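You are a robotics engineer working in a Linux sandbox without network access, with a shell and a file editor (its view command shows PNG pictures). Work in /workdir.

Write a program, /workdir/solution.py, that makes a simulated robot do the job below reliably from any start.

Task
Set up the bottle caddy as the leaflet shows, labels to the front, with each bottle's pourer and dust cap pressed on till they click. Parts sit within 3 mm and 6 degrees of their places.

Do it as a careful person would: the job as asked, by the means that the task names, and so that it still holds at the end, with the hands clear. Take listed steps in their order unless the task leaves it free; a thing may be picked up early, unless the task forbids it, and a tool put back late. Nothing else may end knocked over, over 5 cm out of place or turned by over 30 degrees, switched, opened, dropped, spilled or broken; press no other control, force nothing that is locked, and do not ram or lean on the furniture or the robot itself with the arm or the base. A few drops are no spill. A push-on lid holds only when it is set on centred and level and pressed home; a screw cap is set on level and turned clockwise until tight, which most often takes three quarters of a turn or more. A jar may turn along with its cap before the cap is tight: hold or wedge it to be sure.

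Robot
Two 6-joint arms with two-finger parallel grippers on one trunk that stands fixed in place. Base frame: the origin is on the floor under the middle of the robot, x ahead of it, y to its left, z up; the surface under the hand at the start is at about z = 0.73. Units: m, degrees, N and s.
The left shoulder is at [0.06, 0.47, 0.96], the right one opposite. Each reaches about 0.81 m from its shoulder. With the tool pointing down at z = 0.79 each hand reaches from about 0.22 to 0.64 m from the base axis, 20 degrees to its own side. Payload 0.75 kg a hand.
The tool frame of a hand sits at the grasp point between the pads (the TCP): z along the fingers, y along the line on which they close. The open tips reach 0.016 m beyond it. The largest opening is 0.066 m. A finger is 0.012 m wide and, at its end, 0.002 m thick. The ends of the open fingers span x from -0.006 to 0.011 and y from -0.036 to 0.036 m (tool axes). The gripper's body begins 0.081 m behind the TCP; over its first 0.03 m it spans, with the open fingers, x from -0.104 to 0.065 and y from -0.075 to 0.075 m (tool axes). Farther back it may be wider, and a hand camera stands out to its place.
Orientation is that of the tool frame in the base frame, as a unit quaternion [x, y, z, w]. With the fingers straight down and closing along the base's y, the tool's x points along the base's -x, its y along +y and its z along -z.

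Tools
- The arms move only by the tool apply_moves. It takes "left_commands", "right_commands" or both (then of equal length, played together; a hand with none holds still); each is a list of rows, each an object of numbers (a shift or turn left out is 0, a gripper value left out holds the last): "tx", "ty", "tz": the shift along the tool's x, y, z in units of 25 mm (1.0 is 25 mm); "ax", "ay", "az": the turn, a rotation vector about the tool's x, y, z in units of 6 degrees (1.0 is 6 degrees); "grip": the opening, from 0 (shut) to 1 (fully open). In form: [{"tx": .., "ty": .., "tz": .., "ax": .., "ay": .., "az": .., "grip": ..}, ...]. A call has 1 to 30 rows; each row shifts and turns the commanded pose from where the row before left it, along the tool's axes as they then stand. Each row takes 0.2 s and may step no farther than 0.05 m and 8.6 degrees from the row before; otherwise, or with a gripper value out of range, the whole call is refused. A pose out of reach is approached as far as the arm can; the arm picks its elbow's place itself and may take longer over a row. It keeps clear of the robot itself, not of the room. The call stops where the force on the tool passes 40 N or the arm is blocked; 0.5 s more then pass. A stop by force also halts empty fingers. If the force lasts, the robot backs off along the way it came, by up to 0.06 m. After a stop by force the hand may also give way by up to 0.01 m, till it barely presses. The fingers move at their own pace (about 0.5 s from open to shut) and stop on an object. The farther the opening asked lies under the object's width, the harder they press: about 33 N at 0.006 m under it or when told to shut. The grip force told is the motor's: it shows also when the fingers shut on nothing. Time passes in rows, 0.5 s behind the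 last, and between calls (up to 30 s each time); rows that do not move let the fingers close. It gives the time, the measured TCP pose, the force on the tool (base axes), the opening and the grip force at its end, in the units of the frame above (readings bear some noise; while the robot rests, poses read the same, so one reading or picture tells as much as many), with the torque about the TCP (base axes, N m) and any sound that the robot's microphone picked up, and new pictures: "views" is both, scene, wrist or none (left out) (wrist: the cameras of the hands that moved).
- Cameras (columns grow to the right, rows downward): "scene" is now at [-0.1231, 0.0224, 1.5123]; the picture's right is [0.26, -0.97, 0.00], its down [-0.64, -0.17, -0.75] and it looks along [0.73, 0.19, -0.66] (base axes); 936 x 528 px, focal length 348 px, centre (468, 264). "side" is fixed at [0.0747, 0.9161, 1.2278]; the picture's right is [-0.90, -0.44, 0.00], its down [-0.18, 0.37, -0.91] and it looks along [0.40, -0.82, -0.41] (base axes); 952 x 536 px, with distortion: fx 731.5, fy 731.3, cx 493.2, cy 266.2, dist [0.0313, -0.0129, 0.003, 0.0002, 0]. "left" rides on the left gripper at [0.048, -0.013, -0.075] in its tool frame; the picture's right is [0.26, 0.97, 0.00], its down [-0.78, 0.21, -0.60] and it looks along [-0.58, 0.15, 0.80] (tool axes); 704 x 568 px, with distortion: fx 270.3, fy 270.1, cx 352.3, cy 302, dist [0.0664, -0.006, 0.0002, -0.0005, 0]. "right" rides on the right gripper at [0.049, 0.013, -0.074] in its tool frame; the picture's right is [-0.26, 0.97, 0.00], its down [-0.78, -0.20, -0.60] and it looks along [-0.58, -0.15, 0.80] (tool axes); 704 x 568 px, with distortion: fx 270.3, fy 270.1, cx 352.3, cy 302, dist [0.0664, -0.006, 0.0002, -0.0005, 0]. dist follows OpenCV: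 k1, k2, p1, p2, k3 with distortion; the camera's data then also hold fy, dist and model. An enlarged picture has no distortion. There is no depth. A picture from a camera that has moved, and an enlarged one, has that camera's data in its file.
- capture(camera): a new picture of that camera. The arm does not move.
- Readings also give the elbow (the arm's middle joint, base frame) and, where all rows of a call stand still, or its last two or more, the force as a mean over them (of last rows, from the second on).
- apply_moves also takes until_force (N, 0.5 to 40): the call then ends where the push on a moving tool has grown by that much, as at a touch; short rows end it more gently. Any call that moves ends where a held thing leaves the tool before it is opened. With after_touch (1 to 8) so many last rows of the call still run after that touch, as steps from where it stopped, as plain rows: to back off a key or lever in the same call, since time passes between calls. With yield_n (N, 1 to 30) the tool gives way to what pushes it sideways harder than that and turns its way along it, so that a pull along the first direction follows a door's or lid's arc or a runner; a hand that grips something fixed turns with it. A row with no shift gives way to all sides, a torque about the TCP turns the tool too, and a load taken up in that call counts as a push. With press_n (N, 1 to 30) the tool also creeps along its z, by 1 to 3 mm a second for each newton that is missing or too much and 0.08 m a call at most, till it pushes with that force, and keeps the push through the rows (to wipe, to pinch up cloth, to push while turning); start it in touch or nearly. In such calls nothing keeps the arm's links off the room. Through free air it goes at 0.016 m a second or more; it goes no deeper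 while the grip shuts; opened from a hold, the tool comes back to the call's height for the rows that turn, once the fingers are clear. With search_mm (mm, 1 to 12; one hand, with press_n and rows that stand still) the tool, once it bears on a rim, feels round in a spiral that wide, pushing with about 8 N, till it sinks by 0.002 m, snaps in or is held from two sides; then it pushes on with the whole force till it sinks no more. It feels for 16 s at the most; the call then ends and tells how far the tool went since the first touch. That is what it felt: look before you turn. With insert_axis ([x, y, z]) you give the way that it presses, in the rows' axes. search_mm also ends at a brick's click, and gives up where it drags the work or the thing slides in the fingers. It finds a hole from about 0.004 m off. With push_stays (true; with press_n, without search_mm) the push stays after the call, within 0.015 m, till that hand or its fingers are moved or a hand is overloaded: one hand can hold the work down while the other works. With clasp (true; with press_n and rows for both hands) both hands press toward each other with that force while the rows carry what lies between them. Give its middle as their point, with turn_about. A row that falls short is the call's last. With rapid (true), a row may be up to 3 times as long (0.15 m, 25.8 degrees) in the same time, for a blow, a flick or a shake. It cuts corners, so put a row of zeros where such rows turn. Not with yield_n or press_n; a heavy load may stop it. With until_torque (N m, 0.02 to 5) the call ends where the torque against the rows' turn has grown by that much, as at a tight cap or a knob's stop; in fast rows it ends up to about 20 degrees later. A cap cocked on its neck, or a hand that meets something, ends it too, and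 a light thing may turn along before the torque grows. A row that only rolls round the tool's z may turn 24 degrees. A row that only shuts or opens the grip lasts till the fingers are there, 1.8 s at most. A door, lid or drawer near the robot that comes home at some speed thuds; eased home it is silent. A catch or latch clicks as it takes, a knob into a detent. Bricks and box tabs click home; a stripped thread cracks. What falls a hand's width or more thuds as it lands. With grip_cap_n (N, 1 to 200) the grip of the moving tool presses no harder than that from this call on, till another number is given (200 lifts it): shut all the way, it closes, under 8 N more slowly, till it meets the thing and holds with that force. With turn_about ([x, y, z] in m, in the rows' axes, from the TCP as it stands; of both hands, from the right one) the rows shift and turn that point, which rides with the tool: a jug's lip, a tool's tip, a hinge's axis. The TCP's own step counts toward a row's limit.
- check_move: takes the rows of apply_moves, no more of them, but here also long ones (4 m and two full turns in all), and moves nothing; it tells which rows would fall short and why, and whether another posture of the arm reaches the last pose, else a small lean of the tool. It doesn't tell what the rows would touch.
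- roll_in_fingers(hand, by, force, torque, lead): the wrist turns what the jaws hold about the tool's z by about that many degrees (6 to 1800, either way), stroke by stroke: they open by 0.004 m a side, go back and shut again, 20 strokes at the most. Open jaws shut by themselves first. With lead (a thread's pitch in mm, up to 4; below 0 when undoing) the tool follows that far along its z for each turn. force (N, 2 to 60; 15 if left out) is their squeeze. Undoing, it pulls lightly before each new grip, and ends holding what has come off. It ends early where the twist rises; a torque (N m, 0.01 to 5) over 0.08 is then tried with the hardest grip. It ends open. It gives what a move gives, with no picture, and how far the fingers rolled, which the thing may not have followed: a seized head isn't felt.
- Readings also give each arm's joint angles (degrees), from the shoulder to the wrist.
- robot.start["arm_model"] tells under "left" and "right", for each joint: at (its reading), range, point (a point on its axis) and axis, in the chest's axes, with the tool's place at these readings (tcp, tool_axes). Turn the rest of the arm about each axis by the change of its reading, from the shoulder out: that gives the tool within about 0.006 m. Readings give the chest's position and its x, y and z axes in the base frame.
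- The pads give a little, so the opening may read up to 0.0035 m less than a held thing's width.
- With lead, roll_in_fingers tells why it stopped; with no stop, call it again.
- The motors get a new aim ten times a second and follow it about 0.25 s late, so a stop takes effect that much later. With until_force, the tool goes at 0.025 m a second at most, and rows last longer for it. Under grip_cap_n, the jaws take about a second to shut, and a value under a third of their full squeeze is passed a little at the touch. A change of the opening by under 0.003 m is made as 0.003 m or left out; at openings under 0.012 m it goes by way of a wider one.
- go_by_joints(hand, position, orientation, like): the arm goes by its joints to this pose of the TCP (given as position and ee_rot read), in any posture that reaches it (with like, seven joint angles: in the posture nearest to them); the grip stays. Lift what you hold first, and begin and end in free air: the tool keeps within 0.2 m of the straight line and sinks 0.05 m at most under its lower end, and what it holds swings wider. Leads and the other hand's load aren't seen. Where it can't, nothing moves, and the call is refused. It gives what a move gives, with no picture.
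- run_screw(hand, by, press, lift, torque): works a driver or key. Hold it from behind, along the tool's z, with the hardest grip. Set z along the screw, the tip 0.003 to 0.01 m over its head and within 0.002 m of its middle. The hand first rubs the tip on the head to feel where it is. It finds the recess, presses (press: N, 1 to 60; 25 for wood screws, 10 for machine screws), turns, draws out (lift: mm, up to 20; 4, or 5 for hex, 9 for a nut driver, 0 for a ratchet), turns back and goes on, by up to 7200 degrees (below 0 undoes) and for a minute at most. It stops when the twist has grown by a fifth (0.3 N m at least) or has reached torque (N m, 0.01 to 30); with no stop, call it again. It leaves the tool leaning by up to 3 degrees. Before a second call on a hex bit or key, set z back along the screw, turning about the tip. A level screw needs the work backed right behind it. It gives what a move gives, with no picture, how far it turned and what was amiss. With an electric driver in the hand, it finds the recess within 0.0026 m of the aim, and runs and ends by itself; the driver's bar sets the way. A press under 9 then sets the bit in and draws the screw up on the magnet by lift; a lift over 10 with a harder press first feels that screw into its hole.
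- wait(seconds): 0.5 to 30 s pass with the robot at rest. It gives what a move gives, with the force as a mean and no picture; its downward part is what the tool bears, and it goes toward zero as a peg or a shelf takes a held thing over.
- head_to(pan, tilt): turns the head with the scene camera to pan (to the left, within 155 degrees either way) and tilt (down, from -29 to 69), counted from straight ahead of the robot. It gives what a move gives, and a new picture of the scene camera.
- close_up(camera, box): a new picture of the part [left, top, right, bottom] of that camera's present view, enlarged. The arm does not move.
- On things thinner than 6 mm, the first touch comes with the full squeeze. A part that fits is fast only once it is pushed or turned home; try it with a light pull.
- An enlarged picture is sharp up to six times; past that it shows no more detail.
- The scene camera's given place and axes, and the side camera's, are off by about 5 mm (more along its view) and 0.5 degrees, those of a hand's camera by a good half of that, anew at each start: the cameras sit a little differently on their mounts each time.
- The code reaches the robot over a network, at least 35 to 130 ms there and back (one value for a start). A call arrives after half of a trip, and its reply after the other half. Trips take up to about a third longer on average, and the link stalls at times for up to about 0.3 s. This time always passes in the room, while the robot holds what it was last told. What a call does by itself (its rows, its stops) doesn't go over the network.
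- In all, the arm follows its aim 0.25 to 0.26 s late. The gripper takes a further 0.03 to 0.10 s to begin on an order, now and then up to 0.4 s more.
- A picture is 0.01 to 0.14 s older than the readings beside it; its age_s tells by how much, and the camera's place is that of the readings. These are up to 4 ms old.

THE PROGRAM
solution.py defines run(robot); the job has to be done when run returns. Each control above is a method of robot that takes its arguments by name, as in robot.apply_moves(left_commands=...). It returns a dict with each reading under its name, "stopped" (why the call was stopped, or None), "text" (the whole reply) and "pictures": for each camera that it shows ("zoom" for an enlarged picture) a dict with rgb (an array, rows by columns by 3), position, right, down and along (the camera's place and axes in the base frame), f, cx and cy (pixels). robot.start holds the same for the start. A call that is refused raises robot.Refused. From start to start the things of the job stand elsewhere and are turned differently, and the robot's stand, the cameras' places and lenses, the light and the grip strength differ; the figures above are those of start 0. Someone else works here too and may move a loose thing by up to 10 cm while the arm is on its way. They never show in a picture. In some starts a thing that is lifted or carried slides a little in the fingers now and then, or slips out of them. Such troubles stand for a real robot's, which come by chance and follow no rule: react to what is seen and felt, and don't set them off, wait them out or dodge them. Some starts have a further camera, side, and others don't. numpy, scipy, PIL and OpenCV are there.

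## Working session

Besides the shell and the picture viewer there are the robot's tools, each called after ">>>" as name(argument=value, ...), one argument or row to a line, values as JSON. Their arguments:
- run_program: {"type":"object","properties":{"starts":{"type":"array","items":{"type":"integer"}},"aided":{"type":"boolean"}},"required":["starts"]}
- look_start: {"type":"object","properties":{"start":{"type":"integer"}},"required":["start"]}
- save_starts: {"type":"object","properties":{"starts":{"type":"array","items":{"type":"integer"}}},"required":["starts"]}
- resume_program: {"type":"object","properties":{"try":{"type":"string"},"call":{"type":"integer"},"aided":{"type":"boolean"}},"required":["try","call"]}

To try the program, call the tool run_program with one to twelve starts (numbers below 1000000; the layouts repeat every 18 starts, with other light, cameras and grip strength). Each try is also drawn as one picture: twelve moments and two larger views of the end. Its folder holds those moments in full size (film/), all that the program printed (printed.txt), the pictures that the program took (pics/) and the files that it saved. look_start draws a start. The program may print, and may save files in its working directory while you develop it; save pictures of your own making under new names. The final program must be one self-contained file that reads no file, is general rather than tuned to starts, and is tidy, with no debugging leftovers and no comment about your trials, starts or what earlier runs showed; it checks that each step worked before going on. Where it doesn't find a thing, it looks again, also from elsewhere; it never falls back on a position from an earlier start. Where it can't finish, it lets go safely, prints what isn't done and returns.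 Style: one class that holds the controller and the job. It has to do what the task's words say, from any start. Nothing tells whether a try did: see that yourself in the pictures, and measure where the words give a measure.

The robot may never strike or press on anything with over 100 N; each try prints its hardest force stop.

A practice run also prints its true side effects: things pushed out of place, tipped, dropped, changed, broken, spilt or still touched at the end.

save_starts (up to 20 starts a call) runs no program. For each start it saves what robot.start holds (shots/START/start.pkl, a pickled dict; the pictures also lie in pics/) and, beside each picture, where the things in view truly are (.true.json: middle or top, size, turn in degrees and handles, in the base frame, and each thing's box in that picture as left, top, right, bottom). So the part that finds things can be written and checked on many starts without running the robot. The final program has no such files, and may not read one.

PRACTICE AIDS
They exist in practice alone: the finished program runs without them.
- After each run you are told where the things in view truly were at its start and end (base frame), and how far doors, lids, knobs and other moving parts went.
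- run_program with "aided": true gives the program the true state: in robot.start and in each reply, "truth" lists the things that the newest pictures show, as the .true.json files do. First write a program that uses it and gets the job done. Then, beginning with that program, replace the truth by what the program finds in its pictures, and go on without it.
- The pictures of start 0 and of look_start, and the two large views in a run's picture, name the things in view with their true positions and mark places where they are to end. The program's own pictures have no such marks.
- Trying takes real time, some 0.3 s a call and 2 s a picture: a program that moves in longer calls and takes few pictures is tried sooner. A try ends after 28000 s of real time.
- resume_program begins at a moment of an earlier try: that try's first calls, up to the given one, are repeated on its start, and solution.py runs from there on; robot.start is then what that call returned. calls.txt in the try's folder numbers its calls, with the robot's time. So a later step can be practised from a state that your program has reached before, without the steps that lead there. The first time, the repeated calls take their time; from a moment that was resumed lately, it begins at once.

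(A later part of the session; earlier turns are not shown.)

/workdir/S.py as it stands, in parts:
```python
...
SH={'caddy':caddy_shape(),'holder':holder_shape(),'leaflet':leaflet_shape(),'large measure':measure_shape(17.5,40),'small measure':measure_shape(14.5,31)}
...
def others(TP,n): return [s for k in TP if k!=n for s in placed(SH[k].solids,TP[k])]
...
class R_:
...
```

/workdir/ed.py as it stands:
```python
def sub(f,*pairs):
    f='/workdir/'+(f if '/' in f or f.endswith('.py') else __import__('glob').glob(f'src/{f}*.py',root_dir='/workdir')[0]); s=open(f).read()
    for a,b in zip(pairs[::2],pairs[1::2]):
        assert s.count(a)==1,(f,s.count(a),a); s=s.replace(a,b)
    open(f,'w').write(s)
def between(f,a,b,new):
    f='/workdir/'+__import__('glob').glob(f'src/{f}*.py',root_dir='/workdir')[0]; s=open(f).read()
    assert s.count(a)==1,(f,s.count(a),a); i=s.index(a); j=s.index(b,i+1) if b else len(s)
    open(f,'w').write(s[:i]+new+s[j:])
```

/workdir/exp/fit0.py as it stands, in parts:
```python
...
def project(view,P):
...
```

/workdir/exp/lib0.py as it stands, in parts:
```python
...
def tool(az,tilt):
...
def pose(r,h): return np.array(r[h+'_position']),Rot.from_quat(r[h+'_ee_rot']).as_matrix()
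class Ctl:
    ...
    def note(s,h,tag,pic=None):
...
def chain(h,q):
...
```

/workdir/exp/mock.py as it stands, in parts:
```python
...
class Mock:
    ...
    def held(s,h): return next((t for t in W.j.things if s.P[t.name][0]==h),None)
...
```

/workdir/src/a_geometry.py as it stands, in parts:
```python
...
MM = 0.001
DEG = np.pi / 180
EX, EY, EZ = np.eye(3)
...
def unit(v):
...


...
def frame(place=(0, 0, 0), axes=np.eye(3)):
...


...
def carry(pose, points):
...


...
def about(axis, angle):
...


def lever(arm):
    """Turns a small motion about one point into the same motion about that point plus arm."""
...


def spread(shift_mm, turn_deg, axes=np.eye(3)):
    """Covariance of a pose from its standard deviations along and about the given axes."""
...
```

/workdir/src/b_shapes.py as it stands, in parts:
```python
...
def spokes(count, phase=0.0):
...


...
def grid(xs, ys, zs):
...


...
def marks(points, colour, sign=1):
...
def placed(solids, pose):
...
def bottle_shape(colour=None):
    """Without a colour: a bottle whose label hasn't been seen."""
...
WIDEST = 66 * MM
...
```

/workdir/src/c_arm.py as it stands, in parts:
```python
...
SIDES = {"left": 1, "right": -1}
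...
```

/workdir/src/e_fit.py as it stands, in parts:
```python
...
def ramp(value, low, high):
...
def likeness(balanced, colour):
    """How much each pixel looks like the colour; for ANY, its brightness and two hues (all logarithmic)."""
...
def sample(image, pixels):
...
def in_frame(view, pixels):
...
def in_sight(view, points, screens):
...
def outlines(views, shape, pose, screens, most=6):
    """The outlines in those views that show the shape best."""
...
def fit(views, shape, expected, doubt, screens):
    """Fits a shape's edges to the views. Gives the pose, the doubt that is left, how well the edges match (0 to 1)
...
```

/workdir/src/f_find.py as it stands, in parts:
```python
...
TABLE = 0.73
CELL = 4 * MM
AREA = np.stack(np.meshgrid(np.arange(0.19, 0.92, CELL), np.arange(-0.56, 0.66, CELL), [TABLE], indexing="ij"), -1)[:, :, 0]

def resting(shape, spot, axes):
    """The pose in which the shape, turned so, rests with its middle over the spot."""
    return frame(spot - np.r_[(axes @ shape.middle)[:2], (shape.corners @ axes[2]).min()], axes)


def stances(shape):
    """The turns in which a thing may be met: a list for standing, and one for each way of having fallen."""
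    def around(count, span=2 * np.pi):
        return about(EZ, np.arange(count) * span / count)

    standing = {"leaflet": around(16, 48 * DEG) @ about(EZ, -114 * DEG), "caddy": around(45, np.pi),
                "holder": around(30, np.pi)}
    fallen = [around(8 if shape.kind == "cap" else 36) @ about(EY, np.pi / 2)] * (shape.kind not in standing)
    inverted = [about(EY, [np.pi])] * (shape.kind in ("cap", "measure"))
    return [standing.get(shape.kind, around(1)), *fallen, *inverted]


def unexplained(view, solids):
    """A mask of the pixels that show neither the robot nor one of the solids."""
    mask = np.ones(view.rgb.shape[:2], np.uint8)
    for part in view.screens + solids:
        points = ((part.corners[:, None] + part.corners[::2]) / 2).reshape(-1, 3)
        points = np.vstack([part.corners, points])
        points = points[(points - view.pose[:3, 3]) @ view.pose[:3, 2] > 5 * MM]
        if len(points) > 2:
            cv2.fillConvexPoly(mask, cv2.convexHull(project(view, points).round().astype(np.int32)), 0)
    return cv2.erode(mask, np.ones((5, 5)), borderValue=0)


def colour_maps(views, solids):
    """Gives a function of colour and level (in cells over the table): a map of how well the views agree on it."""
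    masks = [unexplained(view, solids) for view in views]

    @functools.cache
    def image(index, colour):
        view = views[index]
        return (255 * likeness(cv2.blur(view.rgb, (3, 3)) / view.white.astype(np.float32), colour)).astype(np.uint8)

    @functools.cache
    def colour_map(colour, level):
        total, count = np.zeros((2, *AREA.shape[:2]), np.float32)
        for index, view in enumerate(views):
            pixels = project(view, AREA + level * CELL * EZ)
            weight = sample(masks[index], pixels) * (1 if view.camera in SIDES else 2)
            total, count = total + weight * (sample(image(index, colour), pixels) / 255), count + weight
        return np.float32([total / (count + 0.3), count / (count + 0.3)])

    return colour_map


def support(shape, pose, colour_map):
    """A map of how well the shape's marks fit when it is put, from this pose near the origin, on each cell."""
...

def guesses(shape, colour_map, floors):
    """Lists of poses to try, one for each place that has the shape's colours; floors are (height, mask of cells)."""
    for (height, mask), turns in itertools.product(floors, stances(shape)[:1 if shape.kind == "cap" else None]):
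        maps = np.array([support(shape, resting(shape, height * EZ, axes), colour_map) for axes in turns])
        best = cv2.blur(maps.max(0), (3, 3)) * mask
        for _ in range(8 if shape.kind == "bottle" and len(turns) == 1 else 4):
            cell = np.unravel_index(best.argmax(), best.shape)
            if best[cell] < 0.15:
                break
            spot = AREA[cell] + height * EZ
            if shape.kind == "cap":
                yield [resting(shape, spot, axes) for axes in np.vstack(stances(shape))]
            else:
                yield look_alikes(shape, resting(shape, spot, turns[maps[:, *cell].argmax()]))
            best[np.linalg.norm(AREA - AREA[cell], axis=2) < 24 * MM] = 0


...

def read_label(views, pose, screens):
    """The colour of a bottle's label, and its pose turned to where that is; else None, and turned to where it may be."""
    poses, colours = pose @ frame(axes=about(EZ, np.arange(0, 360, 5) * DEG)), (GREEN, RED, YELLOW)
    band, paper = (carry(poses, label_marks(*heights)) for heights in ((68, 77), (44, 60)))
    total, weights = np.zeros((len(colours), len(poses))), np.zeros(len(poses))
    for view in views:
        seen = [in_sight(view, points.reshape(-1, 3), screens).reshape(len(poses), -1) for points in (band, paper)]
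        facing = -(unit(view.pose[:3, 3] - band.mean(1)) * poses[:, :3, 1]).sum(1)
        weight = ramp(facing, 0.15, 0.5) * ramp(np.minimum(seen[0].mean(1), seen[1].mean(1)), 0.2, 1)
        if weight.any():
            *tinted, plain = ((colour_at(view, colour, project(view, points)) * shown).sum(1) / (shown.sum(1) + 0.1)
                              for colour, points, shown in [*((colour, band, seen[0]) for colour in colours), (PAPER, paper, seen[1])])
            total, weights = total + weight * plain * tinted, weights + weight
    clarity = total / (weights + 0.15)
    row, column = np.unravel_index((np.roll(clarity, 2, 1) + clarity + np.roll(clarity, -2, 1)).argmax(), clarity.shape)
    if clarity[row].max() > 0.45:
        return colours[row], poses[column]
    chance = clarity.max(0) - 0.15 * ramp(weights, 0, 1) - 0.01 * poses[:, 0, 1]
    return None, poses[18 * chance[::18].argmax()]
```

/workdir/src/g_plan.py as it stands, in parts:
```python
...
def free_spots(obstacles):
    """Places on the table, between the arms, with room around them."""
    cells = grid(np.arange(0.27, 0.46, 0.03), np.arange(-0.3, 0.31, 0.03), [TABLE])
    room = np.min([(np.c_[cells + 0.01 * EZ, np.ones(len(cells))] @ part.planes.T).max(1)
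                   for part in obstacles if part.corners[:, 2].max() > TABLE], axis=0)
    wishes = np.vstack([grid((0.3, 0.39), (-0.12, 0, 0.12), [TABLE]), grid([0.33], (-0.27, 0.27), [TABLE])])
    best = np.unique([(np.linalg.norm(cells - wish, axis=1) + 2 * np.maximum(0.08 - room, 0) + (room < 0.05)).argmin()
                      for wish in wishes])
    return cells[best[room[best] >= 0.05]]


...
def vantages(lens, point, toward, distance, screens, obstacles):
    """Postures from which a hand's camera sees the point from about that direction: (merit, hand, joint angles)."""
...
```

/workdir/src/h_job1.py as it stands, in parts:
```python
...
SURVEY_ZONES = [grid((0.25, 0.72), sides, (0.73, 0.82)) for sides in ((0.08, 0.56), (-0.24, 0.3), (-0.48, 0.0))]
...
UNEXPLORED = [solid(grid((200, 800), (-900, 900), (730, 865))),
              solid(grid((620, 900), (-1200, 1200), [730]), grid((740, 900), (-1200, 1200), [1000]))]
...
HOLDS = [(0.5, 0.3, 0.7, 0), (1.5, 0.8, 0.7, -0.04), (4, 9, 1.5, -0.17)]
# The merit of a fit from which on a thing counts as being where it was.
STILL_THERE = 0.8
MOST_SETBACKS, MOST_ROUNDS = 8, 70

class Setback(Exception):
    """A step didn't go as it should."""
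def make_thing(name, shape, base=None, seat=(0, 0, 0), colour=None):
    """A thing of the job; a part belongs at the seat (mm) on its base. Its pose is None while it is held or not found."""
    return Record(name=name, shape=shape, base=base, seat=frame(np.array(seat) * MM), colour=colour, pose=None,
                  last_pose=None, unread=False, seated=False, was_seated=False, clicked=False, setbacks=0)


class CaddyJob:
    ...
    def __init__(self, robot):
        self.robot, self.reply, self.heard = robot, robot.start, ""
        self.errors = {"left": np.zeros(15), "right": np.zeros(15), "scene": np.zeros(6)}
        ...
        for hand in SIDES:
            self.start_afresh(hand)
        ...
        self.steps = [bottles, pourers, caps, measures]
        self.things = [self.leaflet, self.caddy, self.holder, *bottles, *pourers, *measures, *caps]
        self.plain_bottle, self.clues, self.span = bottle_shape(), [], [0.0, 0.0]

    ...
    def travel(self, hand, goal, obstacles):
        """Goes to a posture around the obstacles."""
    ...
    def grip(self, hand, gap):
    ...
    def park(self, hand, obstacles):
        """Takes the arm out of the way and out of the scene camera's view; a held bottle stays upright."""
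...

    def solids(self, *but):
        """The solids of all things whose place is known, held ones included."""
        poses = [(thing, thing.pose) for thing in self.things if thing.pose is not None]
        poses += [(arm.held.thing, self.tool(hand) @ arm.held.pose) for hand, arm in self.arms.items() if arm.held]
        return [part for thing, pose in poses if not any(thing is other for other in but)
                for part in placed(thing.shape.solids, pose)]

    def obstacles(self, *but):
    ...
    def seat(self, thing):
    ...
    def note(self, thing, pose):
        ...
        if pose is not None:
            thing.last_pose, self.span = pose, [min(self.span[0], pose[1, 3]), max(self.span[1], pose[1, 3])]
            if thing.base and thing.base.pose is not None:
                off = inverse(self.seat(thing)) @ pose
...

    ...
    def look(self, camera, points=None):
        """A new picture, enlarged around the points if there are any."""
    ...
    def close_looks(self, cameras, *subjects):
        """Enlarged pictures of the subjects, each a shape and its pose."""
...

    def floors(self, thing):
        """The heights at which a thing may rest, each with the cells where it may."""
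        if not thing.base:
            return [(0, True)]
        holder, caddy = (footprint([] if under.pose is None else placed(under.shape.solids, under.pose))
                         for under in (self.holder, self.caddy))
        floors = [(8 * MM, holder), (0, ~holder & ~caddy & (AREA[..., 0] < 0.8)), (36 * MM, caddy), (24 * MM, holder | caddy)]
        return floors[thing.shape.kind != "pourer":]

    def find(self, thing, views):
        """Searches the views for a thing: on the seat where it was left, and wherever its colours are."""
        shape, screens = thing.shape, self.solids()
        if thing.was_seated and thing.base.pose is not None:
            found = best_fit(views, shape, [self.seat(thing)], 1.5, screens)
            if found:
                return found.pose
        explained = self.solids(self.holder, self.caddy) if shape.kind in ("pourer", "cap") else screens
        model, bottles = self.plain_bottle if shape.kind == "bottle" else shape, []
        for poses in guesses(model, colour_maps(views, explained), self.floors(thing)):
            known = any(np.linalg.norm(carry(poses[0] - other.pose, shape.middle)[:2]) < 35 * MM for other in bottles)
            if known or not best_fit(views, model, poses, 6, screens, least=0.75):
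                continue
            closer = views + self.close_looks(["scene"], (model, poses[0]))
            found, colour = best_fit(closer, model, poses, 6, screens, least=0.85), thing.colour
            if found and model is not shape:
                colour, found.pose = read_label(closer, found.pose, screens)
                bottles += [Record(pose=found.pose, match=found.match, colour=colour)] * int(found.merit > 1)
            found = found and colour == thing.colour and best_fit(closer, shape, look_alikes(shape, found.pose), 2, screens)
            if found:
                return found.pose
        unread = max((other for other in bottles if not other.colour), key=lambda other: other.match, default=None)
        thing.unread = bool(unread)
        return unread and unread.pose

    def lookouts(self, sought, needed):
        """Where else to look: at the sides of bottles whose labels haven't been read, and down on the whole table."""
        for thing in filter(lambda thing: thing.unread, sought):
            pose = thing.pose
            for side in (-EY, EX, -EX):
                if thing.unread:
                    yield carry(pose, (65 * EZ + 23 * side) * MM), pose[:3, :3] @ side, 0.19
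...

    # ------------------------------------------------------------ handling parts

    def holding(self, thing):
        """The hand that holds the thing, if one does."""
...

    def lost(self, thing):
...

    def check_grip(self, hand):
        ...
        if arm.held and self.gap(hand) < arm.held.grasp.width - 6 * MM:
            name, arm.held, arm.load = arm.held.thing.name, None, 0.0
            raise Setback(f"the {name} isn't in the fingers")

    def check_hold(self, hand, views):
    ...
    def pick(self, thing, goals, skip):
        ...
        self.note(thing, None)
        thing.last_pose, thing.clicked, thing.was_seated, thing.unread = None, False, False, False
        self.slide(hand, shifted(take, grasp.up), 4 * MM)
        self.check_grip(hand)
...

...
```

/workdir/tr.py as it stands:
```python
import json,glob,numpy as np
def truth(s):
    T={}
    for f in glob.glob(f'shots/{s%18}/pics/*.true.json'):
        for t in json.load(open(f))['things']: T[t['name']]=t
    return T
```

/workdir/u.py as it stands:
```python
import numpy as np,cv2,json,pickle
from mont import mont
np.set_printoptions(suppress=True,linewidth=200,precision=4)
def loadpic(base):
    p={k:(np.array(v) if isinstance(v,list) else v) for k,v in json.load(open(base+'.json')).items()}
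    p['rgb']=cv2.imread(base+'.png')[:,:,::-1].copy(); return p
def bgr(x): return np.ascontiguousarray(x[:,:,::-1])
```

```bash
cd /workdir; cat > /tmp/e1.py <<'EOF'
from ed import *
# --- finder for fallen parts
between('f_','def resting(','def unexplained','''def resting(shape, spot, axes):
    """The pose in which the shape, turned so, rests with its middle over the spot."""
    lowest = (axes[..., 2, :] @ shape.corners.T).min(-1, keepdims=True)
    return frame(spot - axes @ shape.middle * (1, 1, 0) - lowest * EZ, axes)


def stances(shape):
    """The turns in which a thing may have been put down."""
    def around(count, span):
        return about(EZ, np.arange(count) * span * DEG / count)

    return {"leaflet": around(16, 48) @ about(EZ, -114 * DEG), "caddy": around(45, 180), "holder": around(30, 180),
            "cap": np.vstack([about(EY, [0, np.pi]), around(8, 360) @ about(EY, np.pi / 2)])}.get(shape.kind, around(1, 0))


''')
between('f_','def guesses(','def read_label','''def peaks(heights, count, least, apart):
    """The highest cells of a map that lie well apart."""
    for _ in range(count):
        cell = np.unravel_index(heights.argmax(), heights.shape)
        if heights[cell] >= least:
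            yield cell
        heights = heights * (np.linalg.norm(AREA - AREA[cell], axis=2) > apart)


def guesses(shape, colour_map, floors):
    """Lists of poses to try, one for each place that has the shape's colours; floors are (height, mask of cells)."""
    turns = stances(shape)[:1 if shape.kind == "cap" else None]
    for height, mask in floors:
        maps = np.array([support(shape, resting(shape, height * EZ, axes), colour_map) for axes in turns])
        for cell in peaks(cv2.blur(maps.max(0), (3, 3)) * mask, 8 if shape.kind == "bottle" else 4, 0.15, 23 * MM):
            poses = resting(shape, AREA[cell] + height * EZ, stances(shape))
            yield poses if shape.kind == "cap" else look_alikes(shape, poses[maps[:, *cell].argmax()])


def distance_to(solids, points):
    """How far the points are outside the solids, roughly; negative inside."""
    return functools.reduce(np.minimum, ((points @ part.planes[:, :3].T + part.planes[:, 3]).max(-1) for part in solids),
                            np.ones(points.shape[:-1]))


def look_alikes(shape, pose):
    """The pose, and those about the same middle that are easily taken for it."""
    lying = abs(pose[2, 2]) < 0.8
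    axis = unit(EZ - lying * pose[2, 2] * pose[:3, 2])
    yaws = (0, 180) if lying or shape.kind == "caddy" else (0, 30, 60) if shape.turns == 4 else (0,)
    return [frame(carry(pose, shape.middle), about(axis, yaw * DEG) @ pose[:3, :3]) @ frame(-shape.middle) for yaw in yaws]


def resting_doubt(shape, pose, shift_mm, height_mm=0.6):
    """The doubt about a thing that may have been pushed this far along what it rests on."""
    length = np.linalg.norm(((shape.corners - shape.middle) @ pose[:3, :3].T)[:, :2], axis=1).max()
    to_origin = lever(-pose[:3, :3] @ shape.middle)
    return to_origin @ spread((shift_mm, shift_mm, height_mm), (0.01, 0.01, min(shift_mm * MM / length / DEG, 15))) @ to_origin.T


def fallen_doubt(shape, pose, shift_mm):
    """The doubt about a thing that may also lean any way."""
    to_origin = lever(-pose[:3, :3] @ shape.middle)
    return to_origin @ spread(shift_mm, min(1.5 * shift_mm * MM / shape.middle[2] / DEG, 15)) @ to_origin.T


def best_fit(views, shape, poses, shift_mm, screens, least=1.0, sight=0.3, doubt=resting_doubt):
    """The best of the fits that begin at these poses, upright ones preferred; None if none has this much merit."""
    fits = [fit(views, shape, pose, doubt(shape, pose, shift_mm), screens) for pose in poses]
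    return max((found for found in fits if found and found.merit > least and found.sight > sight),
               key=lambda found: found.match + 0.05 * found.pose[2, 2], default=None)


def changed(view, earlier, solids):
    """How clearly each pixel differs from an earlier picture of the same view (0 to 1); one half where the solids are."""
    now, then = (np.log(cv2.GaussianBlur(each.rgb.astype(np.float32), (0, 0), 1.5) + 10) for each in (view, earlier))
    change = ramp(abs(now - then - np.median(now - then, axis=(0, 1))).max(2), 0.12, 0.35)
    return np.where(unexplained(view, solids), change, np.float32(0.5))


def agreement(views, images, points, screens):
    """For a block of points, the mean of the images of those views that show them."""
    rows = points.reshape(len(points), -1, 3)
    seen = np.array([in_sight(view, rows, screens) for view in views])
    values = [sample(image, project(view, rows)) for view, image in zip(views, images)]
    return (((seen * values).sum(0) + 0.03) / (seen.sum(0) + 0.1)).reshape(points.shape[:-1])


def changed_spots(shape, views, changes):
    """The places where something of the shape's size has turned up."""
    cells = (agreement(views, changes, AREA + 25 * MM * EZ, []) > 0.6).astype(np.float32)
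    return [AREA[cell] for cell in peaks(cv2.GaussianBlur(cells, (0, 0), 0.6 * shape.middle[2] / CELL), 3, 0.08, 90 * MM)]


def tumbles(shape, spot, tinted, turned_up, supports):
    """Poses near the spot, leaning any way on the table or on the supports, that have the shape's colour and cover
    what has turned up; tinted and turned_up tell that of a block of points. The likeliest come first."""
    chance, count, size = np.random.default_rng(0), 150000, np.ptp(shape.corners, axis=0)
    tilts = np.choose(chance.integers(6, size=count), [0, np.pi / 2, np.pi / 2, *np.arccos(chance.uniform(-1, 1, (3, count)))])
    spots = spot + chance.normal(size=(count, 3)) * chance.choice((12, 30), (count, 1)) * (MM, MM, 0)
    spots[:, 2] += chance.choice((0, 10, 24, 36), count) * MM * (distance_to(supports, spots + 5 * MM * EZ) < 15 * MM)
    poses = resting(shape, spots, about(EZ, chance.uniform(0, 2 * np.pi, count)) @ about(EY, tilts))
    cloud = shape.middle + chance.uniform(-0.5, 0.5, (2000, 3)) * (size + 20 * MM)
    inside = distance_to(shape.solids, cloud) < 0
    block = spot + CELL * np.moveaxis(np.mgrid[-32:33, -32:33, :int(size[2] / CELL) + 10], 0, -1)
    scores = np.zeros(count)
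    for values, within, around in ((tinted(block), *(shape.marks[shape.marks[:, 4] == sign, :3] for sign in (1, -1))),
                                   (turned_up(block), cloud[inside][:50], cloud[~inside][:50])):
        for points, weight in ((within, 1), (around, -0.7)):
            for point in points:
                cells = np.rint((carry(poses, point) - block[0, 0, 0]) / CELL).astype(int)
                scores += weight / len(points) * values.flat[np.ravel_multi_index(cells.T, values.shape, mode="clip")]
    ends = carry(poses, [0 * EZ, size[2] * EZ])
    for _ in range(40):
        best = scores.argmax()
        yield poses[best]
        scores[np.linalg.norm(ends - ends[best], axis=2).max(1) < 7 * MM + 0.15 * size[2]] = -np.inf


''')
sub('g_','''    room = np.min([(np.c_[cells + 0.01 * EZ, np.ones(len(cells))] @ part.planes.T).max(1)
                   for part in obstacles if part.corners[:, 2].max() > TABLE], axis=0)
''','''    room = distance_to([part for part in obstacles if part.corners[:, 2].max() > TABLE], cells + 0.01 * EZ)
''')
EOF
./py /tmp/e1.py; grep -n "DROP\|find " runs/016_start136/log.txt | head -5; for s in 142 143 144 145 147 148 149; do echo == $s; grep -A12 "DROP" runs/017_start$s/log.txt | grep "DROP\|find " | awk '/DROP/{n=0} n++<3' | cut -c1-150; done
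```

```text
1:  83   188 find leaflet #8-11 [643.1 42.2 732.1] up 1.00 m 0.64 t 0.78
2:  84   188 find caddy #11-17 [488.6 19.5 730.1] up 1.00 m 0.67 t 0.93
3:  85   188 find holder #17-20 [493.7 -208.9 729.7] up 1.00 m 0.80 t 0.92
4:  88   188 find green bottle #20-76 [598.1 391.3 730.2] up 1.00 m 0.53 t 0.83
5:  89   188 find red bottle #76-83 [500.6 242.0 730.5] up 1.00 m 0.52 t 0.82
== 142
 254   534  ** DROP green pourer 15 19 [348.9 -22.6 797.8]
 264   547 find green pourer #236-240 [490.9 104.9 729.9] up 1.00 m 0.40 t 0.82 TRUE [-206.9 -184.9 -16.9] tilt 71 age 0
== 143
 148   366  ** DROP yellow bottle 17 18 [569.1 -78.3 790.4]
 158   379 find yellow bottle #176-211 NONE TRUE [562.0 -75.0 804.0] tilt 0 age 0
 162   395 find yellow bottle #211-243 NONE TRUE [562.0 -75.0 804.0] tilt 0 age 0
== 144
 234   537  ** DROP yellow pourer 10 15 [340.2 -29.4 799.7]
 245   550 find yellow pourer #267-279 [262.1 -59.1 744.5] up -0.00 m 0.40 t 0.91 TRUE [-20.0 -7.9 4.5] tilt 71 age 0
 268   600  ** DROP red pourer 10 20 [524.6 13.0 838.7]
 280   615 find red pourer #312-321 [471.1 -17.7 744.5] up 0.00 m 0.66 t 0.89 TRUE [-2.4 -3.3 0.5] tilt 90 age 0
 281   615 find red cap #321-343 [403.8 -78.9 737.2] up -0.00 m 0.89 t 0.99 TRUE [-1.2 -2.3 -0.2] tilt 90 age 0
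 330   712  ** DROP yellow pourer 23 24 [300.4 -155.0 810.9]
 341   725 find yellow pourer #399-413 NONE TRUE [298.0 -106.0 745.0] tilt 90 age 0
 345   740 find yellow pourer #413-423 NONE TRUE [298.0 -106.0 745.0] tilt 90 age 0
== 145
 165   408  ** DROP red bottle 13 22 [493.0 112.2 818.1]
 175   420 find red bottle #205-215 [525.8 117.2 730.1] up 1.00 m 0.50 t 0.67 TRUE [-29.8 -5.2 35.9] tilt 0 age 0
 192   440 find red bottle #230-288 [504.2 113.7 729.7] up 1.00 m 0.51 t 0.68 TRUE [-8.2 -1.7 36.3] tilt 0 age 0
 242   573  ** DROP red bottle 2 9 [496.3 102.3 804.4]
 252   585 find red bottle #547-557 [528.8 108.9 730.2] up 1.00 m 0.51 t 0.68 TRUE [-29.8 -3.9 35.8] tilt 0 age 0
 271   605 find red bottle #572-640 [506.9 104.4 730.0] up 1.00 m 0.49 t 0.65 TRUE [-7.9 -0.4 36.0] tilt 0 age 0
 513  1049  ** DROP red pourer 3 21 [550.5 -190.9 834.0]
 524  1061 find red pourer #1125-1131 [465.9 27.1 730.3] up 1.00 m 0.40 t 0.94 TRUE [55.1 -155.1 -21.3] tilt 90 age 0
== 147
 160   386  ** DROP red bottle 15 18 [523.5 80.3 813.7]
 176   399 find red bottle #193-250 [497.6 83.2 788.9] up -0.00 m 0.48 t 0.72 TRUE [-41.5 -6.1 28.1] tilt 16 age 0
 186   422 find red bottle #250-310 [532.2 71.7 753.0] up 0.00 m 0.53 t 0.75 TRUE [-77.6 -1.6 64.0] tilt 16 age 0
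== 148
 382   726  ** DROP red pourer 4 16 [353.1 125.5 818.9]
 392   738 find red pourer #318-321 [354.1 125.5 729.7] up 1.00 m 0.72 t 0.84 TRUE [-1.1 1.5 0.3] tilt 0 age 0
 458   839  ** DROP yellow pourer 10 16 [497.9 42.7 876.1]
 471   852 find yellow pourer #361-381 [497.7 44.6 765.9] up 1.00 m 0.72 t 0.93 TRUE [-0.7 1.4 0.1] tilt 0 age 0
 523   937  ** DROP green cap 8 37 [532.0 -128.5 804.0]
 533   950 find green cap #423-444 [554.4 -127.2 729.1] up 1.00 m 0.48 t 0.99 TRUE [-2.4 2.2 0.9] tilt 0 age 0
== 149
 137   381  ** DROP yellow bottle 9 23 [550.1 154.3 814.0]
 149   394 find yellow bottle #232-266 [500.6 134.3 753.0] up -0.00 m 0.59 t 0.73 TRUE [-28.7 -3.2 44.0] tilt 22 age 0
 403   788  ** DROP yellow pourer 9 20 [468.7 -116.1 843.0]
 417   800 find yellow pourer #446-471 [454.6 -99.1 780.0] up 0.00 m 0.53 t 0.95 TRUE [-6.5 -0.2 7.0] tilt 35 age 0
 510   958  ** DROP green cap 17 50 [615.2 -160.0 958.9]
 520   970 find green cap #546-567 [617.1 -161.5 729.2] up 1.00 m 0.67 t 0.99 TRUE [-6.1 -0.5 0.8] tilt 0 age 0
```

```bash
cd /workdir; cat > /tmp/e2.py <<'EOF'
from ed import *
sub('f_','''def tumbles(shape, spot, tinted, turned_up, supports):
    """Poses near the spot, leaning any way on the table or on the supports, that have the shape's colour and cover
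    what has turned up; tinted and turned_up tell that of a block of points. The likeliest come first."""
''','''def tumbles(shape, spot, views, changes, supports, screens):
    """Poses near the spot, leaning any way on the table or on the supports, in which the shape has its colour
    in the views and covers what has changed. The likeliest come first."""
''','''    scores = np.zeros(count)
    for values, within, around in ((tinted(block), *(shape.marks[shape.marks[:, 4] == sign, :3] for sign in (1, -1))),
                                   (turned_up(block), cloud[inside][:50], cloud[~inside][:50])):
        for points''','''    tints, scores = [(view, tint_image(view, int(shape.marks[0, 3]))) for view in views], np.zeros(count)
    for images, within, around in ((tints, *(shape.marks[shape.marks[:, 4] == sign, :3] for sign in (1, -1))),
                                   (changes, cloud[inside][:50], cloud[~inside][:50])):
        values = agreement(images, block, screens)
        for points''','''def agreement(views, images, points, screens):
    """For a block of points, the mean of the images of those views that show them."""
    rows = points.reshape(len(points), -1, 3)
    seen = np.array([in_sight(view, rows, screens) for view in views])
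    values = [sample(image, project(view, rows)) for view, image in zip(views, images)]
''','''def agreement(images, points, screens):
    """For a block of points, the mean of those images (each with its view) that show them."""
    rows = points.reshape(len(points), -1, 3)
    seen = np.array([in_sight(view, rows, screens) for view, _ in images])
    values = [sample(image, project(view, rows)) for view, image in images]
''','def changed_spots(shape, views, changes):','def changed_spots(shape, changes):','agreement(views, changes, AREA','agreement(changes, AREA',
'''def colour_maps(views, solids):''','''def tint_image(view, colour):
    return likeness(cv2.blur(view.rgb, (3, 3)) / view.white.astype(np.float32), colour)


def colour_maps(views, solids):''','''        view = views[index]
        return (255 * likeness(cv2.blur(view.rgb, (3, 3)) / view.white.astype(np.float32), colour)).astype(np.uint8)
''','''        return (255 * tint_image(views[index], colour)).astype(np.uint8)
''')
between('h_','    def floors(','    # ------------------------------------------------------------ handling parts','''    def floors(self, thing):
        """The heights at which a thing may have been put down, each with the cells where it may."""
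        if not thing.base:
            return [(0, True)]
        holder, caddy = (distance_to(self.solids_of(under), AREA + 5 * MM * EZ) < 0 for under in (self.holder, self.caddy))
        return [(8 * MM, holder), (0, ~holder & ~caddy & (AREA[..., 0] < 0.8))][thing.shape.kind != "pourer":]

    def model(self, thing):
        """The shape by which a thing is searched for."""
        return self.plain_bottle if thing.shape.kind == "bottle" else thing.shape

    def identify(self, thing, views, poses, doubt=resting_doubt):
        """The best fit of the thing from these poses, with its colour: a bottle's is its label's, None if that isn't seen."""
        screens, colour = self.solids(), thing.colour
        found = best_fit(views, self.model(thing), poses, 6, screens, least=0.85, doubt=doubt)
        if found and thing.shape.kind == "bottle":
            colour, found.pose = read_label(views, found.pose, screens)
        if found and colour == thing.colour:
            found = best_fit(views, thing.shape, look_alikes(thing.shape, found.pose), 2, screens, doubt=doubt)
        return Record(**vars(found), colour=colour) if found and found.merit > 1 else None

    def find(self, thing, views):
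        """Searches the views for a thing: on the seat where it was left, and wherever its colours are. Gives all finds."""
        model, screens, finds = self.model(thing), self.solids(), []
        if thing.was_seated and thing.base.pose is not None:
            found = best_fit(views, thing.shape, [self.seat(thing)], 1.5, screens)
            if found:
                return [Record(**vars(found), colour=thing.colour)]
        explained = self.solids(self.holder, self.caddy) if model.kind in ("pourer", "cap") else screens
        for poses in guesses(model, colour_maps(views, explained), self.floors(thing)):
            known = any(np.linalg.norm(carry(poses[0] - other.pose, model.middle)[:2]) < 35 * MM for other in finds)
            if not known and best_fit(views, model, poses, 6, screens, least=0.75):
                finds += filter(None, [self.identify(thing, views + self.close_looks(["scene"], (model, poses[0])), poses)])
            if any(found.colour == thing.colour and (model.kind == "bottle" or found.merit > PLAINLY_THERE) for found in finds):
                break
        return finds

    def find_fallen(self, thing, zones):
        """Searches for a part in any stance, from several sides: where something has turned up, and where it was last."""
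        model, parts, finds = self.model(thing), thing.before.solids + self.solids_of(*self.parts), []
        changes = [(view, changed(view, earlier, parts)) for view, earlier in zip(zones, thing.before.zones)]
        for spot in changed_spots(model, changes) + [thing.spot]:
            views = [self.look("scene", spot + (40 * MM + model.middle[2]) * grid((-1, 1), (-1, 1), (0, 1.5)))]
            for side in spokes(3, thing.setbacks / 2):
                views += self.look_from(spot + 30 * MM * EZ, unit(side + 1.2 * EZ), 0.23)
            poses = tumbles(model, spot, views, changes, self.solids_of(self.caddy, self.holder), self.solids())
            finds += filter(None, [self.identify(thing, views, poses, fallen_doubt)])
            if any(found.colour == thing.colour and (model.kind == "bottle" or found.merit > PLAINLY_THERE) for found in finds):
                break
        return finds

    def adopt(self, thing, finds):
        """Takes the best of the finds for the thing; failing a bottle with its label, one whose label isn't seen."""
        best = max((found for found in finds if found.colour in (thing.colour, None)),
                   key=lambda found: (found.colour == thing.colour, found.match), default=None)
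        if best:
            thing.unread = best.colour != thing.colour
            self.note(thing, best.pose)

    def look_from(self, point, toward, distance):
        """Has a free hand take a picture of the point from about that direction, if one can. Gives a list of views."""
        obstacles = self.obstacles() + UNEXPLORED[:1 if self.leaflet.pose is not None else 2]
        screens = self.solids(self.caddy, self.holder, *(thing for thing in self.things if thing.unread))
        options = [option for hand in SIDES if not self.arms[hand].held
                   for option in vantages(self.cameras[hand], point, toward, distance, screens, obstacles)]
        if not options:
            return []
        _, hand, q = max(options, key=lambda option: option[0])
        self.grip(hand, WIDEST)
        self.travel(hand, q, obstacles)
        view = self.look(hand)
        self.park(hand, obstacles)
        return [view]

    def lookouts(self, sought, needed):
        """Where else to look: at the sides of bottles whose labels haven't been read, and down on the whole table."""
        for thing in filter(lambda thing: thing.unread, sought):
            pose = thing.pose
            for side in (-EY, EX, -EX):
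                if thing.unread:
                    yield carry(pose, (65 * EZ + 23 * side) * MM), pose[:3, :3] @ side, 0.19
        for point in grid((0.58, 0.36), (0.35, 0.05, -0.25), [TABLE + 0.05]):
            if any(map(self.lost, needed)):
                yield point, EZ, 0.26

    def forget_unread(self, things):
        for thing in things:
            if thing.unread:
                thing.pose, thing.unread = None, False

    def search(self, views, needed):
        """Finds the things whose places aren't known; as long as a needed one is missing, a hand looks from elsewhere."""
        sought, seen = list(filter(self.lost, self.things)), []
        for more in itertools.chain([views], itertools.starmap(self.look_from, self.lookouts(sought, needed))):
            if more:
                seen = seen + more
                self.forget_unread(sought)
                for thing in filter(self.lost, sought):
                    self.adopt(thing, self.find(thing, seen))

    def survey(self, needed):
        """Checks with the scene camera that all things still are where they were, and searches for those that aren't."""
        for hand in SIDES:
            self.park(hand, self.obstacles())
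        zones, needed = [self.look("scene", zone) for zone in SURVEY_ZONES], list(needed)
        for thing in [thing for thing in self.things if thing.pose is not None]:
            if thing.pose is not None:
                found = fit(zones, thing.shape, thing.pose, self.doubt(thing)(thing.shape, thing.pose, 1.5), self.solids(thing))
                if found and found.sight > 0.5 and found.merit < STILL_THERE:
                    self.note(thing, None)
            needed.append(thing)
        if any(map(self.lost, self.steps[0])):
            self.forget_unread(self.things)
        missing = [thing for thing in self.parts if self.lost(thing) and thing.before]
        if any(thing.fell for thing in filter(self.lost, needed)):
            for thing in missing:
                thing.fell = True
                self.adopt(thing, self.find_fallen(thing, zones))
        views, self.clues = zones + self.clues, []
        self.search(views, needed)
        now = Record(zones=zones, solids=self.solids_of(*self.parts))
        for thing in self.parts:
            thing.fell |= self.lost(thing)
            thing.before = thing.before if thing.fell else now

    def doubt(self, thing):
        return fallen_doubt if thing.fell else resting_doubt

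    def confirm(self, hand, thing, views, shift_mm):
        """Measures anew where a thing is that the hand has come up to, unless the hand hides it."""
        shape, screens, doubt = thing.shape, self.solids(thing), self.doubt(thing)
        if all(edges.share < 0.15 for edges in outlines(views, shape, thing.pose, screens)):
            return
        poses = look_alikes(shape, thing.pose) if thing.base else [thing.pose]
        found = best_fit(views, shape, poses, shift_mm, screens, least=STILL_THERE, sight=0.1, doubt=doubt)
        aside = best_fit(views, shape, poses, 9, screens, doubt=doubt)
        if aside and (not found or aside.match > found.match + 0.1):
            found = aside
        if found and shape.kind == "bottle":
            colour, labelled = read_label(views, found.pose, screens)
            if colour and (colour != thing.colour or labelled[:3, 1] @ found.pose[:3, 1] < 0.5):
                found = None
        self.note(thing, found and found.pose)
        if not found:
            self.clues = [self.look(hand)]
            raise Setback(f"the {thing.name} isn't where it was")

''')
sub('h_','''# The merit of a fit from which on a thing counts as being where it was.
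STILL_THERE = 0.8
''','''# The merits of a fit from which on a thing counts as being where it was, and from which on a search for it ends.
STILL_THERE, PLAINLY_THERE = 0.8, 1.3
''','''                  last_pose=None, unread=False, seated=False, was_seated=False, clicked=False, setbacks=0)''',
'''                  last_pose=None, spot=None, before=None, unread=False, fell=False,
                  seated=False, was_seated=False, clicked=False, setbacks=0)''',
'''        self.things = [self.leaflet, self.caddy, self.holder, *bottles, *pourers, *measures, *caps]
''','''        self.parts = [*bottles, *pourers, *measures, *caps]
        self.things = [self.leaflet, self.caddy, self.holder, *self.parts]
''','''    def solids(self, *but):
        """The solids of all things whose place is known, held ones included."""
        poses = [(thing, thing.pose) for thing in self.things if thing.pose is not None]
        poses += [(arm.held.thing, self.tool(hand) @ arm.held.pose) for hand, arm in self.arms.items() if arm.held]
        return [part for thing, pose in poses if not any(thing is other for other in but)
                for part in placed(thing.shape.solids, pose)]
''','''    def solids_of(self, *things):
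        """The solids of these things, as far as their places are known; held ones included."""
        result = []
        for thing in itertools.filterfalse(self.lost, things):
            hand = self.holding(thing)
            result += placed(thing.shape.solids, self.tool(hand) @ self.arms[hand].held.pose if hand else thing.pose)
        return result

    def solids(self, *but):
        return self.solids_of(*(thing for thing in self.things if not any(thing is other for other in but)))
''','''            thing.last_pose, self.span = pose, [min(self.span[0], pose[1, 3]), max(self.span[1], pose[1, 3])]
''','''            thing.last_pose, thing.spot = pose, np.r_[pose[:2, 3], TABLE]
            self.span = [min(self.span[0], pose[1, 3]), max(self.span[1], pose[1, 3])]
''','''            name, arm.held, arm.load = arm.held.thing.name, None, 0.0
            raise Setback(f"the {name} isn't in the fingers")
''','''            thing, arm.held, arm.load = arm.held.thing, None, 0.0
            thing.fell, thing.spot = True, np.r_[self.tool(hand)[:2, 3], TABLE]
            raise Setback(f"the {thing.name} isn't in the fingers")
''','''thing.last_pose, thing.clicked, thing.was_seated, thing.unread = None, False, False, False
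''','''thing.last_pose = None
        thing.clicked = thing.was_seated = thing.unread = thing.fell = False
''')
EOF
./py /tmp/e2.py; cat > exp/fb.py <<'EOF'
# offline test of the fallen-part finder on run 017/016 data (downward lookouts as hand views)
from S import *
import sys,time,re
for run in sys.argv[1:]:
    R=R_(run); L=open(f'runs/{run}/log.txt').read().splitlines()
    # survey triples: three consecutive scene views with the zone boxes
    key=lambda v:tuple(np.round(v['centre'],0))
    sc=[i for i,v in enumerate(R.V) if v['camera']=='scene']
    tri=[(st,next(i for i in sc if R.V[i]['call']>st['call'])) for st in R.states if any(R.V[i]['call']>st['call'] for i in sc)]
    for l in L:
        m=re.match(r'\s*(\d+).*DROP (\w+ \w+) \d+ \d+ \[(.*)\]',l)
        if not m: continue
        n,name,at=int(m[1]),m[2],np.array(m[3].split(),float)*MM
        (s0,i0)=[t for t in tri if t[0]['call']<n][-1]; (s1,i1)=[t for t in tri if t[0]['call']>n][0]
        P0={k:t['pose'] for k,t in s0['things'].items() if t['pose'] is not None}; P1={k:t['pose'] for k,t in s1['things'].items() if t['pose'] is not None}
        fixed=('caddy','holder','leaflet'); parts=[s for P in(P0,P1) for k in P if k not in fixed for s in placed(SH[k].solids,P[k])]
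        ch=[(R.view(i1+k),changed(R.view(i1+k),R.view(i0+k),parts)) for k in range(3)]
        model=bottle_shape() if 'bottle' in name else SH[name]; tr_=next(f['truth'] for f in R.finds if f['call']>n and f['name']==name); c=np.array(tr_['centre'])
        sp=changed_spots(model,ch); print(run,n,name,'true',c/MM,'tilt',tr_['tilt'],'spots',[np.round((s-c)[:2]/MM) for s in sp])
        nxt=min([int(x.split()[0]) for x in L if 'shut' in x and int(x.split()[0])>n+3]+[9999])
        spot=(sp+[np.r_[at[:2],TABLE]])[0]; scr=others(P1,name)
        hv=[R.view(i) for i in range(i1,min(i1+120,len(R.V))) if R.V[i]['camera']!='scene' and R.V[i]['call']<nxt and R.V[i]['focal'][0]<300]
        hv=sorted([v for v in hv if in_sight(v,c[None],scr+[])[0] or in_sight(v,c[None]+.03*EZ,scr)[0]],key=lambda v:np.linalg.norm(v.pose[:3,3]-c))[:3]
        V=[v for v,_ in ch if in_frame(v,project(v,c[None]))[0]][:1]+hv; t0=time.time()
        H=list(tumbles(model,spot,V,ch,[s for k in fixed[:2] for s in placed(SH[k].solids,P1[k])],scr)); t1=time.time()
        F=[(k,fit(V,model,p,fallen_doubt(model,p,6),scr)) for k,p in enumerate(H)]; F=sorted([(k,f) for k,f in F if f and f.sight>.3],key=lambda e:-e[1].match)
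        print('   hand views',len(hv),'t %.0f %.0f'%(t1-t0,time.time()-t1),' | '.join('#%d %s tilt %.0f m%.2f t%.2f'%(k,np.round((carry(f.pose,model.middle)-c)/MM),np.arccos(f.pose[2,2])/DEG,f.match,f.tint) for k,f in F[:3]),flush=True)
EOF
./py exp/fb.py 017_start142 017_start143 017_start144 017_start147 > /tmp/fb1.txt 2>&1 & ./py exp/fb.py 017_start145 017_start148 017_start149 > /tmp/fb2.txt 2>&1; wait; cat /tmp/fb1.txt /tmp/fb2.txt
```

```text
017_start142 254 green pourer true [284. -80. 749.] tilt 71 spots [array([-6.,  8.])]
   hand views 0 t 4 3 #33 [ 3.  0. -4.] tilt 67 m0.69 t0.84 | #35 [ 1.  0. -2.] tilt 68 m0.68 t0.83 | #7 [ 2.  1. -2.] tilt 65 m0.66 t0.83
017_start143 148 yellow bottle true [562. -75. 804.] tilt 0 spots [array([44., -9.]), array([136., -13.]), array([-44.,  11.])]
   hand views 3 t 8 10 #10 [12. -5. -4.] tilt 6 m0.53 t0.63 | #0 [ 4. -0. -3.] tilt 2 m0.53 t0.76 | #36 [  0.   1. -19.] tilt 155 m0.51 t0.58
017_start144 234 yellow pourer true [278. -66. 749.] tilt 71 spots [array([-4., 10.]), array([188.,  -6.])]
   hand views 0 t 3 3 #2 [-1.  9. 13.] tilt 32 m0.72 t0.83 | #9 [ 5.  8. -2.] tilt 45 m0.70 t0.83 | #22 [ 4.  5. -5.] tilt 66 m0.69 t0.81
017_start144 268 red pourer true [437. -38. 745.] tilt 90 spots [array([-7., 10.]), array([-79., -46.])]
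   hand views 0 t 4 3 #8 [ 3.  4. -1.] tilt 83 m0.73 t0.83 | #16 [3. 7. 7.] tilt 42 m0.69 t0.76 | #24 [-4.  3.  8.] tilt 141 m0.67 t0.87
017_start144 330 yellow pourer true [ 298. -106.  745.] tilt 90 spots [array([-16.,  -6.])]
   hand views 3 t 5 11 #0 [ 1.  3. -2.] tilt 92 m0.67 t0.99 | #5 [ 1.  3. -3.] tilt 93 m0.67 t0.99 | #28 [2. 3. 2.] tilt 88 m0.65 t0.99
017_start147 160 red bottle true [518.  61. 817.] tilt 16 spots [array([56.,  7.]), array([144., -13.]), array([-32.,  27.])]
   hand views 2 t 7 8 #31 [  4.   8. -35.] tilt 159 m0.65 t0.67 | #18 [4. 1. 0.] tilt 18 m0.50 t0.87 | #0 [ 7. -1. -2.] tilt 15 m0.49 t0.88
017_start145 165 red bottle true [496. 112. 830.] tilt 0 spots [array([54.,  8.]), array([142.,  28.]), array([-34., -12.])]
   hand views 3 t 8 11 #0 [-2. -2.  0.] tilt 1 m0.52 t0.88 | #31 [ -2. -10.  -0.] tilt 9 m0.50 t0.83 | #9 [-11.  -6.   2.] tilt 11 m0.43 t0.85
017_start145 242 red bottle true [499. 105. 830.] tilt 0 spots []
   hand views 3 t 8 11 #0 [-2. -1. -1.] tilt 0 m0.56 t0.84 | #5 [-7. -2. -3.] tilt 6 m0.47 t0.85 | #3 [-1. -4. -0.] tilt 11 m0.45 t0.82
017_start145 513 red pourer true [ 521. -128.  745.] tilt 90 spots [array([-19.,  -8.])]
   hand views 0 t 4 3 #13 [-8. -1.  6.] tilt 90 m0.85 t0.96 | #11 [-8. -1.  7.] tilt 90 m0.83 t0.96 | #23 [-8. -1.  7.] tilt 102 m0.76 t0.96
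017_start148 382 red pourer true [353. 127. 766.] tilt 0 spots [array([-3., -3.])]
   hand views 0 t 4 4 #0 [ 0. -2.  0.] tilt 2 m0.80 t0.87 | #17 [ 1. -1. -2.] tilt 2 m0.80 t0.86 | #10 [ 4. -1. -6.] tilt 1 m0.80 t0.85
017_start148 458 yellow pourer true [497.  46. 802.] tilt 0 spots [array([25.,  2.])]
   hand views 0 t 4 3 #1 [-2. -2.  3.] tilt 2 m0.75 t0.92 | #13 [ 5. -1. -5.] tilt 1 m0.72 t0.91 | #7 [  8.  -1. -10.] tilt 10 m0.72 t0.91
017_start148 523 green cap true [ 552. -125.  742.] tilt 0 spots [array([-14.,   1.])]
   hand views 0 t 3 3 #26 [ 6. -3. -7.] tilt 168 m0.68 t0.96 | #3 [ 2. -2.  0.] tilt 10 m0.67 t0.96 | #21 [ 6. -3. -5.] tilt 8 m0.67 t0.96
017_start149 137 yellow bottle true [528. 162. 797.] tilt 22 spots [array([34., 10.]), array([122.,  30.]), array([-54., -10.])]
   hand views 0 t 6 3 #29 [ 30.   2. -38.] tilt 104 m0.63 t0.82 | #7 [ 42.   9. -46.] tilt 104 m0.61 t0.90 | #0 [ 35.   7. -36.] tilt 109 m0.60 t0.92
017_start149 403 yellow pourer true [ 484. -101.  787.] tilt 35 spots [array([ 6., -3.])]
   hand views 0 t 4 3 #9 [ -3.  -0. -19.] tilt 150 m0.88 t0.96 | #14 [ -7.   1. -14.] tilt 149 m0.84 t0.96 | #29 [ -8.   1. -13.] tilt 149 m0.83 t0.96
017_start149 510 green cap true [ 611. -162.  742.] tilt 0 spots [array([-13.,   6.])]
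   hand views 0 t 4 3 #13 [11. -0. -5.] tilt 8 m0.73 t0.96 | #7 [ 9.  0. -3.] tilt 8 m0.72 t0.96 | #8 [4. 1. 1.] tilt 9 m0.69 t0.96
```

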